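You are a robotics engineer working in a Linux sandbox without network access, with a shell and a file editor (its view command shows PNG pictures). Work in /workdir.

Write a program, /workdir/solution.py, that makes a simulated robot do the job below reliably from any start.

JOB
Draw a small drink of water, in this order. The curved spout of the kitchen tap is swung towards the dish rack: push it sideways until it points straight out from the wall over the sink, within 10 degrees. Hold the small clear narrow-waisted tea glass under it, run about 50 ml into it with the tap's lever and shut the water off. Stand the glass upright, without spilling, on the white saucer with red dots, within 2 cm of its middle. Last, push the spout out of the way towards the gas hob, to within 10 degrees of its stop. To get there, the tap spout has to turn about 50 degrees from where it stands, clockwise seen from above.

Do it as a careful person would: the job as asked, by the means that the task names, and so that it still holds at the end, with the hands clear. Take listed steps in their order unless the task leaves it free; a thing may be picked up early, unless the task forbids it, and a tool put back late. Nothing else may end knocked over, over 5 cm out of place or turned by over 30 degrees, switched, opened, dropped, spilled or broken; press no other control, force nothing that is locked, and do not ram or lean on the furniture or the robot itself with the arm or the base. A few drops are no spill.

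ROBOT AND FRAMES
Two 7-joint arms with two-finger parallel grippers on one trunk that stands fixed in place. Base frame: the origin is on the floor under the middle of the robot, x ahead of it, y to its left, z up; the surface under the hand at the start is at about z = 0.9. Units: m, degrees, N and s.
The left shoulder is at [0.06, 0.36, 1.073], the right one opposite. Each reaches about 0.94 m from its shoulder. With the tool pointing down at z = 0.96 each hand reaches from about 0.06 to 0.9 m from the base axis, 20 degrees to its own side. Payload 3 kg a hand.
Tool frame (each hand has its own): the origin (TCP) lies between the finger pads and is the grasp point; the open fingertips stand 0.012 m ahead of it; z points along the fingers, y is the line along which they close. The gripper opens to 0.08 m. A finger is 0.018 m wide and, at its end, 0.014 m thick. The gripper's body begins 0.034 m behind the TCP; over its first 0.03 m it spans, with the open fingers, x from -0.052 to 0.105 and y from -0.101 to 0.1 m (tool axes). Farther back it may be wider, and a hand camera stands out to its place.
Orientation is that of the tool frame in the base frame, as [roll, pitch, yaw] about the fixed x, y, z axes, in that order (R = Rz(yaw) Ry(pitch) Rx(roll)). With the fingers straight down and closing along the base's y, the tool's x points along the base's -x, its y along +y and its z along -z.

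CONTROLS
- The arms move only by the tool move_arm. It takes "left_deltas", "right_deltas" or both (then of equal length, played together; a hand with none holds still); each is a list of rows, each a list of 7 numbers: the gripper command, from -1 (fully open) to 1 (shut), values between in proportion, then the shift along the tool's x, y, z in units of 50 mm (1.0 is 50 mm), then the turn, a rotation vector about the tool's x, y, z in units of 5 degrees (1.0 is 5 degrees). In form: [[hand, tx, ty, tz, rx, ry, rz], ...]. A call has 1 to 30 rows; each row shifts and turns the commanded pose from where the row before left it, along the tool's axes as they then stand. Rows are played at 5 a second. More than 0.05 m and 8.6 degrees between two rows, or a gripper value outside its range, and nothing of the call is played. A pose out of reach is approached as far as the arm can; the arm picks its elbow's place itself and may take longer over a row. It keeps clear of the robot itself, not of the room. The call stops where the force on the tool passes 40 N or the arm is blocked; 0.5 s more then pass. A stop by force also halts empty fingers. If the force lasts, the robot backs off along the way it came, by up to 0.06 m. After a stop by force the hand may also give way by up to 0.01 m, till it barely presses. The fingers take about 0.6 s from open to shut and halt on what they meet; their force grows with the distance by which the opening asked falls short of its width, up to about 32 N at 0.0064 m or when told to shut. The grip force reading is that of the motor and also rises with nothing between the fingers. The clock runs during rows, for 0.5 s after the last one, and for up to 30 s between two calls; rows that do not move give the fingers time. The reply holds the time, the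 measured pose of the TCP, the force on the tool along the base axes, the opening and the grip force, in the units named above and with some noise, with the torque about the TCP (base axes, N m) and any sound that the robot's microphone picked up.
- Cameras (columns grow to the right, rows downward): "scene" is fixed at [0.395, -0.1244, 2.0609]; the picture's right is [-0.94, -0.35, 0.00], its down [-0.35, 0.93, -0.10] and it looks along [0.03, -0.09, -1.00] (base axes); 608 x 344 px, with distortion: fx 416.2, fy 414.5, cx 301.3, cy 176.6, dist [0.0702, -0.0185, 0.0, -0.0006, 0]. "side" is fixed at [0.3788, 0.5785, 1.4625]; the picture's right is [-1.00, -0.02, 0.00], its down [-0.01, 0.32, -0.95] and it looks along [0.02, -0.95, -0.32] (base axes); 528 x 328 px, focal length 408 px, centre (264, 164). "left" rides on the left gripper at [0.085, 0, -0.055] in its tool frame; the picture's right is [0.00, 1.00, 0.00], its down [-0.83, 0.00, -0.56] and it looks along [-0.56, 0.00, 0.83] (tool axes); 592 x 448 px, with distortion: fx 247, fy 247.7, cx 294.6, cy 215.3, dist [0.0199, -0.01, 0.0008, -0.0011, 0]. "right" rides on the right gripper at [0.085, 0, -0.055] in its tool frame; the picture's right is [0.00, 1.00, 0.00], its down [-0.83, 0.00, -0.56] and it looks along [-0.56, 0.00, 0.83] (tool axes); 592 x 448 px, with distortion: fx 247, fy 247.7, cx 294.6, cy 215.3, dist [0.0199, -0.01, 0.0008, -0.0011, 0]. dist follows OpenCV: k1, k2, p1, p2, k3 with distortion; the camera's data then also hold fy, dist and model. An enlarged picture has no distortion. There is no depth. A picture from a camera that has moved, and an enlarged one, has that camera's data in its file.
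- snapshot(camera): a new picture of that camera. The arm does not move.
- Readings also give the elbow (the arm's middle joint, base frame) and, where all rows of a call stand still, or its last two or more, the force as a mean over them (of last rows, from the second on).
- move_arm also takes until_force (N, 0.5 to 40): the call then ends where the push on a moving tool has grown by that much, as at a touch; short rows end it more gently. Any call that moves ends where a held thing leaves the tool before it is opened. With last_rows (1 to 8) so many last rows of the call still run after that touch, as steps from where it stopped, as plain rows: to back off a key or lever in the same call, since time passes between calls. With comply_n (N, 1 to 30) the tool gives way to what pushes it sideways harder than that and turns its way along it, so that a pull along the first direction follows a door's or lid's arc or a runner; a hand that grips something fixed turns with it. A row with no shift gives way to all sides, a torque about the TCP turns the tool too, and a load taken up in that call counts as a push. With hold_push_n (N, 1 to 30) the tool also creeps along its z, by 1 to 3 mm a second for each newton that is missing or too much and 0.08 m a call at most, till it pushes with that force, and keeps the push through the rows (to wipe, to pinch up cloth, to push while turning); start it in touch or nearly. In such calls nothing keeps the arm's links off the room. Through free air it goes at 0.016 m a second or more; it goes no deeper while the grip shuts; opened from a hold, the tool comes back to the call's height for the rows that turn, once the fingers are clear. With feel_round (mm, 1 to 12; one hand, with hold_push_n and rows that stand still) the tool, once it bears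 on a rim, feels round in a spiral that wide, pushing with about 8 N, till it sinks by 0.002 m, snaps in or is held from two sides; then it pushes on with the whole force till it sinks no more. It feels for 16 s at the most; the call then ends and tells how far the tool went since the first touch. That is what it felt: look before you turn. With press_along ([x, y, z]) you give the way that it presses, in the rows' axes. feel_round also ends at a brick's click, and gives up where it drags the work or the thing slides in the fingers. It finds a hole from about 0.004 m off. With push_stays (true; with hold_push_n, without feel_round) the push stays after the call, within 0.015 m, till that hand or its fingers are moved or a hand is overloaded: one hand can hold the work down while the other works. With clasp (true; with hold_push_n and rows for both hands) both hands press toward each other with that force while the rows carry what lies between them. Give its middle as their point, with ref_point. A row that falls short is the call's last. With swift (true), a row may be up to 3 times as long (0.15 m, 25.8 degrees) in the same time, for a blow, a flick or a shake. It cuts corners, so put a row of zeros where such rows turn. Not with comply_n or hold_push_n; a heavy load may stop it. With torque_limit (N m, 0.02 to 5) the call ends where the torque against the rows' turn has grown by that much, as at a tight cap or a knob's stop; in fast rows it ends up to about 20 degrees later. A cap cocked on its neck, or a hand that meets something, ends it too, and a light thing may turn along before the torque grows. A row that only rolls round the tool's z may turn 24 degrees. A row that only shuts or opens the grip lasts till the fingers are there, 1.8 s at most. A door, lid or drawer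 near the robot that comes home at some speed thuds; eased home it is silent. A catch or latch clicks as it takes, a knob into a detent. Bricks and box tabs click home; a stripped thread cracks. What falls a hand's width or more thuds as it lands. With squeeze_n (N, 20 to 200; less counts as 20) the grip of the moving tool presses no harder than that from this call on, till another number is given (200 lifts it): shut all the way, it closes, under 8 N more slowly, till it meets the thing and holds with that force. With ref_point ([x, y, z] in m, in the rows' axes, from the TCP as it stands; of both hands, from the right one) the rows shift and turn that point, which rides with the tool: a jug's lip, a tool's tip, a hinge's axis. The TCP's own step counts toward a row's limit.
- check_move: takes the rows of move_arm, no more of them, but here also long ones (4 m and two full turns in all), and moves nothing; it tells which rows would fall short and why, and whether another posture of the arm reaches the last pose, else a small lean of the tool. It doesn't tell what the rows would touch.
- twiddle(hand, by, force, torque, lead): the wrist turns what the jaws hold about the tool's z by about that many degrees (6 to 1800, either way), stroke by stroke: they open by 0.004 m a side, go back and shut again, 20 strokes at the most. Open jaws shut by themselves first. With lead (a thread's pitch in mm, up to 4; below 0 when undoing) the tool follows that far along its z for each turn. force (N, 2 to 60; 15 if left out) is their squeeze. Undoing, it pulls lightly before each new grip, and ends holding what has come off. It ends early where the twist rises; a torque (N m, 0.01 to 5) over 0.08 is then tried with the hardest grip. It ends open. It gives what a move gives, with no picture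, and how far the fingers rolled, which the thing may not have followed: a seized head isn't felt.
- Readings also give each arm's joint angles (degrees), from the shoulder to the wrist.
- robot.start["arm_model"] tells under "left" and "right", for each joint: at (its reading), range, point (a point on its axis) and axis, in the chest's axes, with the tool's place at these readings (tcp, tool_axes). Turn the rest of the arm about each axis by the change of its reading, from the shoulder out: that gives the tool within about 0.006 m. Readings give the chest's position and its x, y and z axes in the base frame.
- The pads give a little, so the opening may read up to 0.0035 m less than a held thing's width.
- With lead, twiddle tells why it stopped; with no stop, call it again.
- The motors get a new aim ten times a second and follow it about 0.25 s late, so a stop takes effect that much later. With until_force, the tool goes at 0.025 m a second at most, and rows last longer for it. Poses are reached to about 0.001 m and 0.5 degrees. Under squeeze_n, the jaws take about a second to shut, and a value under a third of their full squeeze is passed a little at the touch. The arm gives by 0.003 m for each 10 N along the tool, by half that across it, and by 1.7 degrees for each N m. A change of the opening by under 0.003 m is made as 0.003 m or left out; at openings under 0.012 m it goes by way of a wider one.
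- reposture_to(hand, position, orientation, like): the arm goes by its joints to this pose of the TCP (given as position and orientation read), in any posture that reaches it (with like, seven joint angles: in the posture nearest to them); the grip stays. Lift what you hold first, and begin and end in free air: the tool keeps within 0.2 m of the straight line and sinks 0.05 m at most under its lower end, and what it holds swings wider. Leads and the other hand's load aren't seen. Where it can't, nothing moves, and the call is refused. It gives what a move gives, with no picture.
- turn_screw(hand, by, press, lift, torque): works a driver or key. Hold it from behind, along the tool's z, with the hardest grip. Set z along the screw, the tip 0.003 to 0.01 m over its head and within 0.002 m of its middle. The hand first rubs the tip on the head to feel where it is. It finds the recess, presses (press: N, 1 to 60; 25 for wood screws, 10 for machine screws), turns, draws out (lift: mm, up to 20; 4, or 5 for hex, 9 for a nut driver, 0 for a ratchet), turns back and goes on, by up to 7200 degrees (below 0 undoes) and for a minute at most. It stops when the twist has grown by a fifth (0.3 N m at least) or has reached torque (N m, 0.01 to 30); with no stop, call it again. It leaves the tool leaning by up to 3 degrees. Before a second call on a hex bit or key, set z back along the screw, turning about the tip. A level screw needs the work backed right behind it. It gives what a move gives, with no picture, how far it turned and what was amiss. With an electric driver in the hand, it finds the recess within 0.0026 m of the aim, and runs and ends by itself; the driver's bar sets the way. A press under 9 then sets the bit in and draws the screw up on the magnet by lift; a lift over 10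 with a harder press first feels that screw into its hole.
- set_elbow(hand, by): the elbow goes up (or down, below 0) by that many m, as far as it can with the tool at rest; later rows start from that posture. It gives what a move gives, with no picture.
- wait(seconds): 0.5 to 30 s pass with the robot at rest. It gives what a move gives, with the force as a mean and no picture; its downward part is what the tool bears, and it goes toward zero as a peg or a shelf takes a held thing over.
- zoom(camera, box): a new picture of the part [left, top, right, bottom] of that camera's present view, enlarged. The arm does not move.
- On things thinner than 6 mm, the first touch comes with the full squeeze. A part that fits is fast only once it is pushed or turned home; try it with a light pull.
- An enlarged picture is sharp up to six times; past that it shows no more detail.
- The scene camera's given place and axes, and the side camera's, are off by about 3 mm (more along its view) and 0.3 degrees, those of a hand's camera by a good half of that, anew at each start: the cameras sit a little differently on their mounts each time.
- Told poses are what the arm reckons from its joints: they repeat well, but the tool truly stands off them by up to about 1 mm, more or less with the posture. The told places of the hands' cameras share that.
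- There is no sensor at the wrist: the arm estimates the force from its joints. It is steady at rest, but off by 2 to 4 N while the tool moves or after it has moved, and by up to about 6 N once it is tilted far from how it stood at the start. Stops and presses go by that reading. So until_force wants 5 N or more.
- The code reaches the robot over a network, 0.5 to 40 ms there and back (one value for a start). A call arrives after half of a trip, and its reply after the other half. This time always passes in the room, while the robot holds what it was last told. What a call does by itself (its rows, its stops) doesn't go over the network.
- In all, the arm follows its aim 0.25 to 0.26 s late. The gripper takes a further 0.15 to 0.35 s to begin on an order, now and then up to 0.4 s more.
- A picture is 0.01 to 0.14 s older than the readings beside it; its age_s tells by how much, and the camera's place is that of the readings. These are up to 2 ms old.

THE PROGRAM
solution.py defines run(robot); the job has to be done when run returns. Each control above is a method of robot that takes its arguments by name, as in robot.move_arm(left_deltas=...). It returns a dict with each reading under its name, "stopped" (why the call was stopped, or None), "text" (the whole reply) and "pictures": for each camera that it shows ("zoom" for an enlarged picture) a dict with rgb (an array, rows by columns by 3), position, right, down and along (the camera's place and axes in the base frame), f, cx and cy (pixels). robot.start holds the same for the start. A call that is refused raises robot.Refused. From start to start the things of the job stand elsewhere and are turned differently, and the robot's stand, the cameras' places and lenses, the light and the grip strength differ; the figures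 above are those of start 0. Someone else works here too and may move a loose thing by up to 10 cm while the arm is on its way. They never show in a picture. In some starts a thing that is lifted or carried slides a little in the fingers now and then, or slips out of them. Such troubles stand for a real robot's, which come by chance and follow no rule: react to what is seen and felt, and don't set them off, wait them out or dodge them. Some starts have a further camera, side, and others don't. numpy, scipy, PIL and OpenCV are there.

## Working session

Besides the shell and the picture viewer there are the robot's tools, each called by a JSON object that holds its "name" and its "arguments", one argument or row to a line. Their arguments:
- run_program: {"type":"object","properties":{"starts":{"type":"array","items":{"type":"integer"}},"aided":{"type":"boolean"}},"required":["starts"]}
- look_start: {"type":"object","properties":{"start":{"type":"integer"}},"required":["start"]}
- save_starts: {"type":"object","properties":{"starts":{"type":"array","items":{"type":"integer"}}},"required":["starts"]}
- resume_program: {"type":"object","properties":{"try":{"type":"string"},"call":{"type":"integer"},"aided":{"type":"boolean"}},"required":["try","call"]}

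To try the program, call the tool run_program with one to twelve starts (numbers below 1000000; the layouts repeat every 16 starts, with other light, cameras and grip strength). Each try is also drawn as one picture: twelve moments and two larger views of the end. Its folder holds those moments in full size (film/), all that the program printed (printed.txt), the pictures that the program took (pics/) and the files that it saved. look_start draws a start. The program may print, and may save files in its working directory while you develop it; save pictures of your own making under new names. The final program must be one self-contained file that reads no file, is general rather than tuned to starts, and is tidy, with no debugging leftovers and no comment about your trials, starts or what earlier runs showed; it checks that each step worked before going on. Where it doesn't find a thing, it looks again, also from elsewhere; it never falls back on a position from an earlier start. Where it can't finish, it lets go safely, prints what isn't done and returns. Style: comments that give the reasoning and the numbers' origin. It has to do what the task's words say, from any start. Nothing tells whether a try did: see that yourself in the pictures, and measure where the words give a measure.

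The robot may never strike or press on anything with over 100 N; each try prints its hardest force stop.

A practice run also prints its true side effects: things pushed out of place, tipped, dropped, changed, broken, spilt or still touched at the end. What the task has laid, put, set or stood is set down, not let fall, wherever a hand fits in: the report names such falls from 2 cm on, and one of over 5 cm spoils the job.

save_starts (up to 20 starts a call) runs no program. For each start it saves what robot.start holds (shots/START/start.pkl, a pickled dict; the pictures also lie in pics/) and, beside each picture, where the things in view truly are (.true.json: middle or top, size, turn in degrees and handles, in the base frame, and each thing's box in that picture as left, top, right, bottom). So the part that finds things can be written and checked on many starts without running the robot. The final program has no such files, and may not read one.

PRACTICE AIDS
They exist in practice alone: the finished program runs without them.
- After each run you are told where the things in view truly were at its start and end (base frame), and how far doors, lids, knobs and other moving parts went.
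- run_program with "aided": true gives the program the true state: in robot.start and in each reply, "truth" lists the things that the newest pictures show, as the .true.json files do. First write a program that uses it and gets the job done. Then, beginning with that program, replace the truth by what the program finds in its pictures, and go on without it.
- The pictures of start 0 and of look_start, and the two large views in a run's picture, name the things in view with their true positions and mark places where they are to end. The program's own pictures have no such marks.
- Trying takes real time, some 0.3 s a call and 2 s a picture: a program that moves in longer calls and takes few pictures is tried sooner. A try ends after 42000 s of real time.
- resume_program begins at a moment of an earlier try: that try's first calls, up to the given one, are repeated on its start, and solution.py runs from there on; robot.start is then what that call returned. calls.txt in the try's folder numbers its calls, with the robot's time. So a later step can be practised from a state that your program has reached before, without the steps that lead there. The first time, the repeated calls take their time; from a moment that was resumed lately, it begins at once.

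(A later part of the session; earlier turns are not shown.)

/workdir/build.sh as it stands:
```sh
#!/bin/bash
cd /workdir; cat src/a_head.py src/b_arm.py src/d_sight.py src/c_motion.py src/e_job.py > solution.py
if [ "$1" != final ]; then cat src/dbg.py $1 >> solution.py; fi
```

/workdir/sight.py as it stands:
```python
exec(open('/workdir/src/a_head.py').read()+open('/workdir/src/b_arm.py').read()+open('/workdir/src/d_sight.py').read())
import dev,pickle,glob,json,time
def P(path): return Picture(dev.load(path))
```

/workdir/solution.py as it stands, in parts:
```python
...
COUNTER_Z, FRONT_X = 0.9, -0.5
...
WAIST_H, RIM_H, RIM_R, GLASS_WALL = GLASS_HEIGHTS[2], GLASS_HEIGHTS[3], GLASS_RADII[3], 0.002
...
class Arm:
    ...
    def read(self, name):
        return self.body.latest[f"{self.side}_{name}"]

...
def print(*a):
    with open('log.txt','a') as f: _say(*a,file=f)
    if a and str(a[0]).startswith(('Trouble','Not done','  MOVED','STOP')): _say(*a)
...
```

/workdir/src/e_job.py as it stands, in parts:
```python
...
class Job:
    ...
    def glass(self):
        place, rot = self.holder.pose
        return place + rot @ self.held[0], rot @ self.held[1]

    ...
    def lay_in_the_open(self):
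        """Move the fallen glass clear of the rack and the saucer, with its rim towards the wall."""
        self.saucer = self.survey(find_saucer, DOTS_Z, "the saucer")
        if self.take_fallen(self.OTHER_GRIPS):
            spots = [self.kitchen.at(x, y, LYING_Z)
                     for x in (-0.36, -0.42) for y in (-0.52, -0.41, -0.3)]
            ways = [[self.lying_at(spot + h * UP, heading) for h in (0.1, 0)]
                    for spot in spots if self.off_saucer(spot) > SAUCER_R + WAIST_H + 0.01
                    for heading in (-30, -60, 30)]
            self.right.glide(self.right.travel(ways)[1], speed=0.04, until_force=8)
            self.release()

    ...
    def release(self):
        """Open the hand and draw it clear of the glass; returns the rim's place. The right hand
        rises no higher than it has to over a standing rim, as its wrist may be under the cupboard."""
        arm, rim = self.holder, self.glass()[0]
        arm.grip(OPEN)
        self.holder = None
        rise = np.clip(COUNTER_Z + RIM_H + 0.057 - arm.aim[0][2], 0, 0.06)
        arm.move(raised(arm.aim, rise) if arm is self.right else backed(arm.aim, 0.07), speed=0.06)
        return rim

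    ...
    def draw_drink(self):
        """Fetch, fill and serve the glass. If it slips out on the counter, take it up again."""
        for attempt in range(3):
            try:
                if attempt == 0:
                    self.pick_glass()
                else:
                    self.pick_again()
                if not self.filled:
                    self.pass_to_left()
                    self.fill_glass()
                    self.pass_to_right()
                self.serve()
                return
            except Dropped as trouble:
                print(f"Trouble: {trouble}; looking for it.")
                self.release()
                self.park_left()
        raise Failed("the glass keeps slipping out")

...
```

```bash
cd /workdir && for s in 203 6086 200; do echo $s; grep "==\|find_fallen\|STOP\|Trouble" runs/046_start$s/log.txt | cut -c1-100 | sed -n '5,/pass_to_left/p' | tr '\n' ';' | sed 's/  */ /g'; echo; done; grep -n -B8 -A4 "STOP #83" runs/046_start6086/log.txt | cut -c1-170
```

```text
203
Trouble: tipped for practice; looking for it.;== release;== park_left;== pick_glass;== stand_glass_up;== take_fallen; find_fallen (([ 0.3587, -0.6215, 0.923 ]), ([0.9135, 0.4067, 0. ])) 0.00;== lay_in_the_open;== take_fallen; find_fallen (([ 0.3587, -0.623 , 0.923 ]), ([0.9272, 0.3746, 0. ])) 0.00; find_fallen (([ 0.3587, -0.623 , 0.923 ]), ([0.8988, 0.4384, 0. ])) 0.00;== release;== take_fallen; find_fallen (([ 0.3402, -0.667 , 0.923 ]), ([0.866, 0.5 , 0. ])) 0.00; find_fallen (([ 0.3407, -0.6695, 0.923 ]), ([0.829 , 0.5592, 0. ])) 0.00;== touch_down;== release;== pick_glass;== pass_to_left;
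6086
Trouble: tipped for practice; looking for it.;== release;== park_left;== pick_glass;== stand_glass_up;== take_fallen; find_fallen (([ 0.4253, -0.5671, 0.923 ]), ([ 0.9976, -0.0698, 0. ])) 0.00;== lay_in_the_open;== take_fallen; find_fallen (([ 0.4253, -0.5686, 0.923 ]), ([ 0.9945, -0.1045, 0. ])) 0.00; find_fallen (([ 0.4268, -0.5686, 0.923 ]), ([ 0.9976, -0.0698, 0. ])) 0.00;STOP #83 stopped in row 6 (right hand): the held thing left the tool; the commanded pose is now the ;Trouble: the glass slipped out of the fingers; looking for it.;== release;== park_left;== pick_glass;== stand_glass_up;== take_fallen; find_fallen (([ 0.4333, -0.5701, 0.923 ]), ([ 0.9903, -0.1392, 0. ])) 0.00;== lay_in_the_open;== take_fallen; find_fallen (([ 0.4333, -0.5701, 0.923 ]), ([ 0.9945, -0.1045, 0. ])) 0.00; find_fallen (([ 0.4348, -0.5701, 0.923 ]), ([ 0.9945, -0.1045, 0. ])) 0.00;== release;== take_fallen; find_fallen (([ 0.3933, -0.6191, 0.923 ]), ([ 0.848 , -0.5299, 0. ])) 0.00; find_fallen (([ 0.3908, -0.6201, 0.923 ]), ([ 0.866, -0.5 , 0. ])) 0.00;== touch_down;== release;== pick_glass;== pass_to_left;
200
Trouble: tipped for practice; looking for it.;== release;== park_left;== pick_glass;== stand_glass_up;== take_fallen; find_fallen (([ 0.3207, -0.5076, 0.923 ]), ([-0.1045, 0.9945, 0. ])) 0.00; find_fallen (([ 0.3222, -0.5071, 0.923 ]), ([-0.0698, 0.9976, 0. ])) 0.00;== touch_down;== release;== pick_glass;== pass_to_left;
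90-#76 108.8 move r [0.3036, -0.5005, 1.1899] F [-0.9, 0.2, 0.5] w 0.08 0.1 q [17, -62, -28, 143, -25, 95, 0]    
91-   find_fallen (([ 0.4253, -0.5686,  0.923 ]), ([ 0.9945, -0.1045,  0.    ])) 0.00
92-#78 119.7 repo r [0.435, -0.5693, 1.027] F [0.0, 0.4, 0.2] w 0.08 0.1 q [46, -50, -68, 140, -48, 72, 14] dq 3.7   
93-#79 120.4 move r [0.4353, -0.5704, 1.027] F [-0.6, 0.2, -0.3] w 0.08 0.1 q [46, -50, -67, 140, -48, 72, 14]    
94-   find_fallen (([ 0.4268, -0.5686,  0.923 ]), ([ 0.9976, -0.0698,  0.    ])) 0.00
95-#81 126.0 move r [0.4355, -0.5701, 0.9271] F [-0.6, -0.8, -1.0] w 0.08 0.0 q [53, -46, -84, 145, -58, 58, 17]    
96-#82 127.8 move r [0.4355, -0.5701, 0.9272] F [-0.5, -0.9, -0.9] w 0.0434 31.2 q [53, -46, -84, 145, -58, 58, 17]    
97-#83 129.2 move r [0.4354, -0.5699, 0.9595] F [-0.6, -0.3, -1.0] w 0.0336 0.1 q [49, -47, -78, 144, -54, 62, 16]   stopped in row 6 (right hand): the held thing left th
98:STOP #83 stopped in row 6 (right hand): the held thing left the tool; the commanded pose is now the measured one []
99-Trouble: the glass slipped out of the fingers; looking for it.
100-== release
101-#84 132.3 move r [0.4355, -0.5701, 0.9594] F [-0.1, -0.4, -1.0] w 0.0796 0.2 q [50, -47, -78, 144, -54, 62, 16]    
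102-#85 134.4 move r [0.4356, -0.5699, 1.0197] F [-0.2, -0.6, -1.1] w 0.0796 0.1 q [46, -49, -68, 141, -48, 70, 14]    
```

View /workdir/runs/046_start200/film.png

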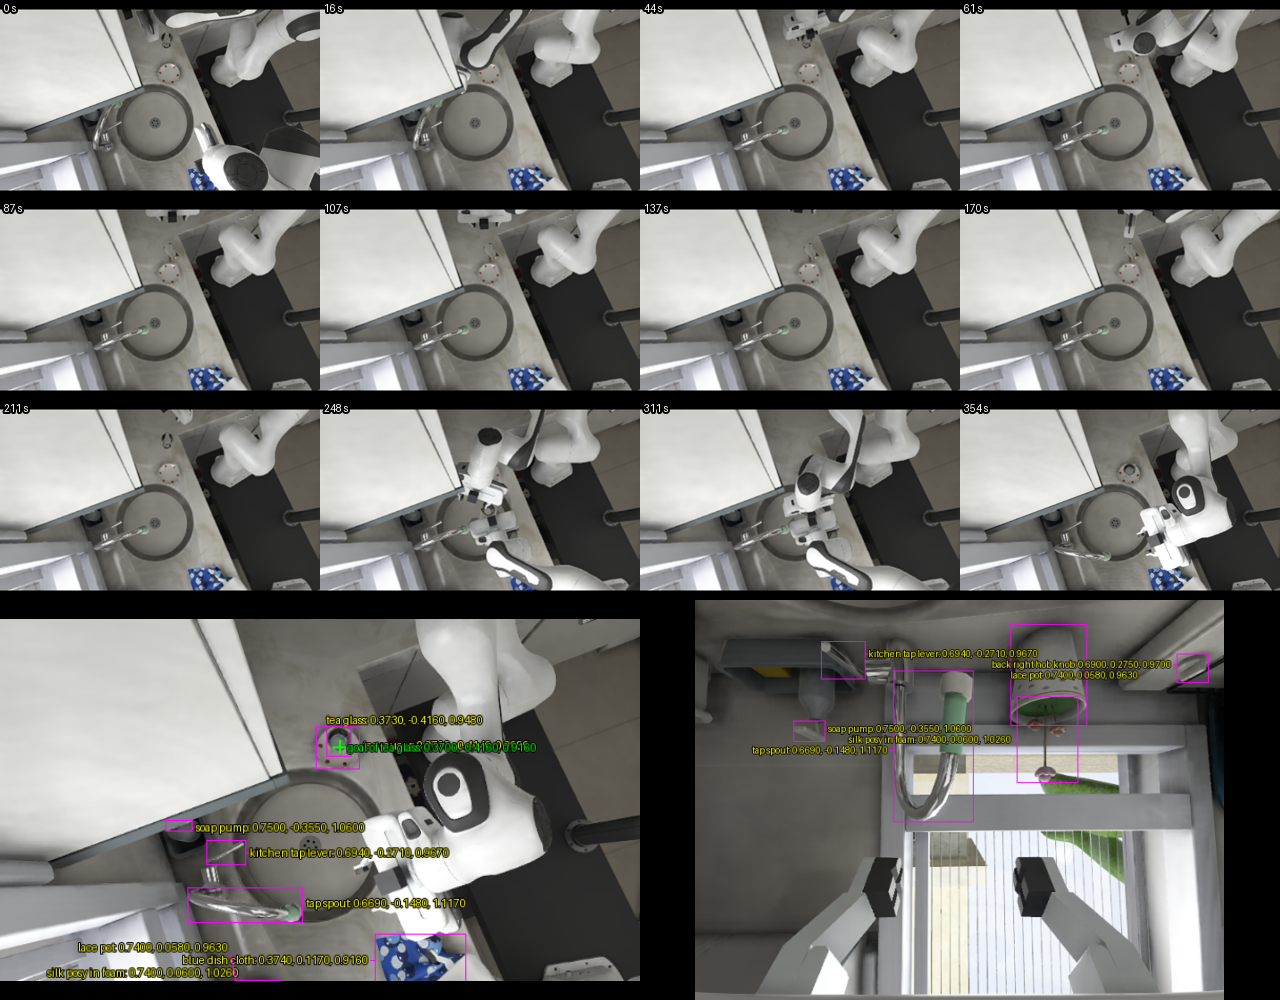

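```bash
cd /workdir && python3 - <<'E'
s=open('src/e_job.py').read()
s=s.replace('''        rise = np.clip(COUNTER_Z + RIM_H + 0.057 - arm.aim[0][2], 0, 0.06)
''','''        rise = np.clip(COUNTER_Z + RIM_H + 0.057 - arm.aim[0][2], 0, 0.06)  # fingertips 0.045 over it
''')
s=s.replace('''        """Fetch, fill and serve the glass. If it slips out on the counter, take it up again."""
        for attempt in range(3):''','''        """Fetch, fill and serve the glass. If it slips out on the counter, take it up again."""
        for attempt in range(4):''')
s=s.replace('''        """Move the fallen glass clear of the rack and the saucer, with its rim towards the wall."""
''','''        """Move the fallen glass to the worktop's middle, clear of the saucer. With its rim towards
        the wall, the hand that rights it has room between the rack and the robot."""
''')
open('src/e_job.py','w').write(s)
E
./build.sh final && python3 -m py_compile solution.py && awk 'length>105{print "long: "FNR}' solution.py; wc -l solution.py; grep -n -i "truth\|debug\|trial\|open(\|start [0-9]\|print(" solution.py; python3 -m pyflakes solution.py 2>&1 | head; python3 - <<'E'
import ast,re
src=open('/workdir/solution.py').read(); t=ast.parse(src)
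names=set()
for n in ast.walk(t):
    if isinstance(n,(ast.FunctionDef,ast.ClassDef)): names.add(n.name)
    if isinstance(n,ast.Name) and isinstance(n.ctx,ast.Store) and n.id.isupper(): names.add(n.id)
    if isinstance(n,ast.alias): names.add((n.asname or n.name))
print([n for n in names if len(re.findall(r'\b'+n+r'\b',src))<2])
E
sed -n '/def side_grip/,/def pass_to_left/p' solution.py; cat t65.py
```

```text
1401 solution.py
1086:    def lay_in_the_open(self):
1102:            self.lay_in_the_open()
1361:                print(f"Trouble: {trouble}; looking for it.")
1394:            print(f"Not done: {'; '.join(name for name, _ in steps[index:])}. Reason: {trouble}.")
1399:        print(f"Not set down: {trouble}.")
1401:        print(f"The glass is still in the hand, as it would fall if let go: {trouble}.")
python3.13: No module named pyflakes
[]
    def side_grip(self, waist, axis, roll, dip):
        """A grip across the lying glass: 0.01 above the waist, and 4 mm short of the axis so that
        the rim clears the palm. With no roll the camera is on the rim's side."""
        x, y, _ = -axis @ self.kitchen.axes
        rot = self.kitchen.tool(np.degrees(np.arctan2(y, x)), dip) @ turn(UP, roll)
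        return backed((waist + 0.01 * axis, rot), 0.004)

    def take_fallen(self, styles):
        """Lift the lying glass in the style of grip that has the most room. Returns the success."""
        right, seen = self.right, None
        right.grip(OPEN)
        for attempt in range(4):
            waist, axis = seen or self.survey(find_fallen, LYING_Z, "the glass", first=attempt)
            grips = [self.side_grip(waist, axis, *style) for style in styles]
            try:
                above, grip = right.travel([[raised(g, 0.1), g] for g in grips])
            except NoWay:
                return False
            seen = find_fallen(self.body.look(right), waist, 0.05)
            if seen and np.linalg.norm(seen[0] - waist) < 0.005 and seen[1] @ axis > 0.99:
                if not right.glide(grip, speed=0.04, until_force=10) and self.close_on_glass(right):
                    self.holder, self.filled = right, False
                    self.note_glass(waist + (RIM_H - WAIST_H) * axis, axis)
                right.move(above, speed=0.06)
                break
        return self.holder is right

    def lying_at(self, waist, heading):
        """The holder's pose that has the lying glass at a point, with its rim along a heading."""
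        axis, tool_up = self.kitchen.tool(heading, 0)[:, 2], UP @ self.holder.pose[1]
        rot = Rotation.align_vectors([UP, axis], [tool_up, self.held[1]])[0].as_matrix()
        return waist + (RIM_H - WAIST_H) * axis - rot @ self.held[0], rot

    def lay_in_the_open(self):
        """Move the fallen glass to the worktop's middle, clear of the saucer. With its rim towards
        the wall, the hand that rights it has room between the rack and the robot."""
        self.saucer = self.survey(find_saucer, DOTS_Z, "the saucer")
        if self.take_fallen(self.OTHER_GRIPS):
            spots = [self.kitchen.at(x, y, LYING_Z)
                     for x in (-0.36, -0.42) for y in (-0.52, -0.41, -0.3)]
            ways = [[self.lying_at(spot + h * UP, heading) for h in (0.1, 0)]
                    for spot in spots if self.off_saucer(spot) > SAUCER_R + WAIST_H + 0.01
                    for heading in (-30, -60, 30)]
            self.right.glide(self.right.travel(ways)[1], speed=0.04, until_force=8)
            self.release()

    def stand_glass_up(self):
        """Turn the fallen glass upright and stand it where it first stood."""
        if not self.take_fallen(self.RIGHTING_GRIPS):
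            self.lay_in_the_open()
            if not self.take_fallen(self.RIGHTING_GRIPS):
                raise Failed("the fallen glass can't be gripped")
        rim = self.first_place + RIM_H * UP
        self.right.travel([[self.holding_at(rim + h * UP, heading) for h in (0.09, 0.002)]
                           for heading in range(0, 360, 30)])
        self.touch_down()
        self.release()

    def pick_again(self):
        """After a slip: if there is no rim to be gripped, the glass may lie on its side."""
        try:
            self.pick_glass()
        except Failed:
            if self.holder:
                raise
            self.stand_glass_up()
            self.pick_glass()

    def pass_to_left(self):
from sight import *
import sys,os
def outline(p,foot):
    v=foot-p.place; v[2]=0; D=np.linalg.norm(v); v/=D; s=np.cross(UP,v)
    H=np.linspace(0.002,0.04,30); pts=[]
    for sg in(-1,1):
        r=np.interp(H,GLASS_HEIGHTS,GLASS_RADII); dr=np.gradient(r,H)
        # tangent points of a cone's side, seen from the camera
        c=np.clip((r-dr*(foot[2]+H-p.place[2]))/D,-1,1)
        pts.append(foot+H[:,None]*UP+r[:,None]*(-c[:,None]*v+sg*np.sqrt(1-c*c)[:,None]*s))
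    a=np.radians(np.linspace(-60,60,30))[:,None]
    pts.append(foot+GLASS_RADII[0]*(np.cos(a)*v+np.sin(a)*s))
    return p.project(np.array(pts))
def fit(p,foot0):
    g=cv2.GaussianBlur(p.grey,(0,0),0.9); gy,gx=np.gradient(g); best=(-1,)
    def sc(f):
        u=outline(p,f).astype(np.float32); t=np.gradient(u,axis=1); t/=np.linalg.norm(t,axis=2,keepdims=True)
        d=np.abs(cv2.remap(gx,u,None,1)*t[...,1]-cv2.remap(gy,u,None,1)*t[...,0])
        return np.sqrt(d).mean()
    f=foot0
    for st,n in((0.001,8),(0.0003,3)):
        C=[f+st*np.array(o) for o in product(range(-n,n+1),range(-n,n+1),range(-min(n,5),min(n,5)+1))]
        f=max(C,key=sc)
    return f
tiles=[]
for d in sorted(sum((glob.glob(a) for a in sys.argv[1:]),[])):
    L=sorted(glob.glob(d+'/pics/*_left.png'))
    pos=[np.array(json.load(open(f[:-4]+'.json'))['position']) for f in L]
    fill=[f for f,p in zip(L,pos) if np.linalg.norm(p-pos[-1])<0.003]
    a,b=P(fill[-3]),P(fill[-1])
    A=np.array([[0,1,0],[-0.83,0,-0.56],[-0.56,0,0.83]]); A/=np.linalg.norm(A,axis=1,keepdims=True)
    R=b.axes.T@A; tcp=b.place-R@[0.085,0,-0.055]
    foot=fit(b,np.r_[tcp[:2],OUTLET_Z-0.025-RIM_H]); rim=foot+RIM_H*UP
    ch=np.median(np.abs(unroll_glass(a,rim,UP)-unroll_glass(b,rim,UP)).mean(2),axis=1)
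    lv=rising_level(unroll_glass(a,rim,UP),unroll_glass(b,rim,UP))
    U=unroll_glass(b,rim,UP).mean(2); r=np.median(U-cv2.blur(U,(1,9)),axis=1); r[LEVELS<0.055]=0; edge=LEVELS[r.argmax()]
    s0=[P(d+'/pics/000_%s.png'%s) for s in('left','right')]
    sink,yaw=find_sink(s0),find_yaw(s0); k=Kitchen(sink-turn(UP,yaw)[:2,:2]@SINK_XY,yaw)
    n=int(os.path.basename(fill[0])[:3]); Rr=[f for f in sorted(glob.glob(d+'/pics/*_right.png')) if int(os.path.basename(f)[:3])<n]
    sp=[s for s in (find_spout(P(f),k) for f in Rr[1:]) if s is not None]
    tr=''
    if os.path.exists(d+'/sight.jsonl'):
        u=[r for r in map(json.loads,open(d+'/sight.jsonl')) if r['f']=='unroll_glass'][-1]
        tr='fit-program %s fit-truth %s'%(np.round((rim-u['args'][0])*1000,1),np.round((rim-u['glass']['centre']-0.0425*UP)*1000,1))
    print(os.path.basename(d),'ml by change',lv and round(millilitres(lv)),'by edge',round(millilitres(edge)),'spout %.1f'%sp[-1],tr)
    im=np.uint8(np.clip(b.rgb*130,0,255))[...,::-1].copy()
    for u in outline(b,foot)[:,::4].reshape(-1,2): cv2.circle(im,tuple(np.int32(u+.5).tolist()),0,(0,0,255))
    h=0.0625
    for u in b.project(rim+(h-RIM_H)*UP+(np.interp(h,GLASS_HEIGHTS,GLASS_RADII)-GLASS_WALL)*circle(20)): cv2.circle(im,tuple(np.int32(u+.5).tolist()),1,(255,0,0),-1)
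    im=cv2.resize(im[160:430,195:395],None,fx=1.25,fy=1.25); cv2.putText(im,os.path.basename(d),(3,14),0,0.5,(0,255,255)); tiles.append(im)
while len(tiles)%4: tiles.append(tiles[0]*0)
cv2.imwrite('v/m.png',np.vstack([np.hstack(tiles[i:i+4]) for i in range(0,len(tiles),4)]))
```

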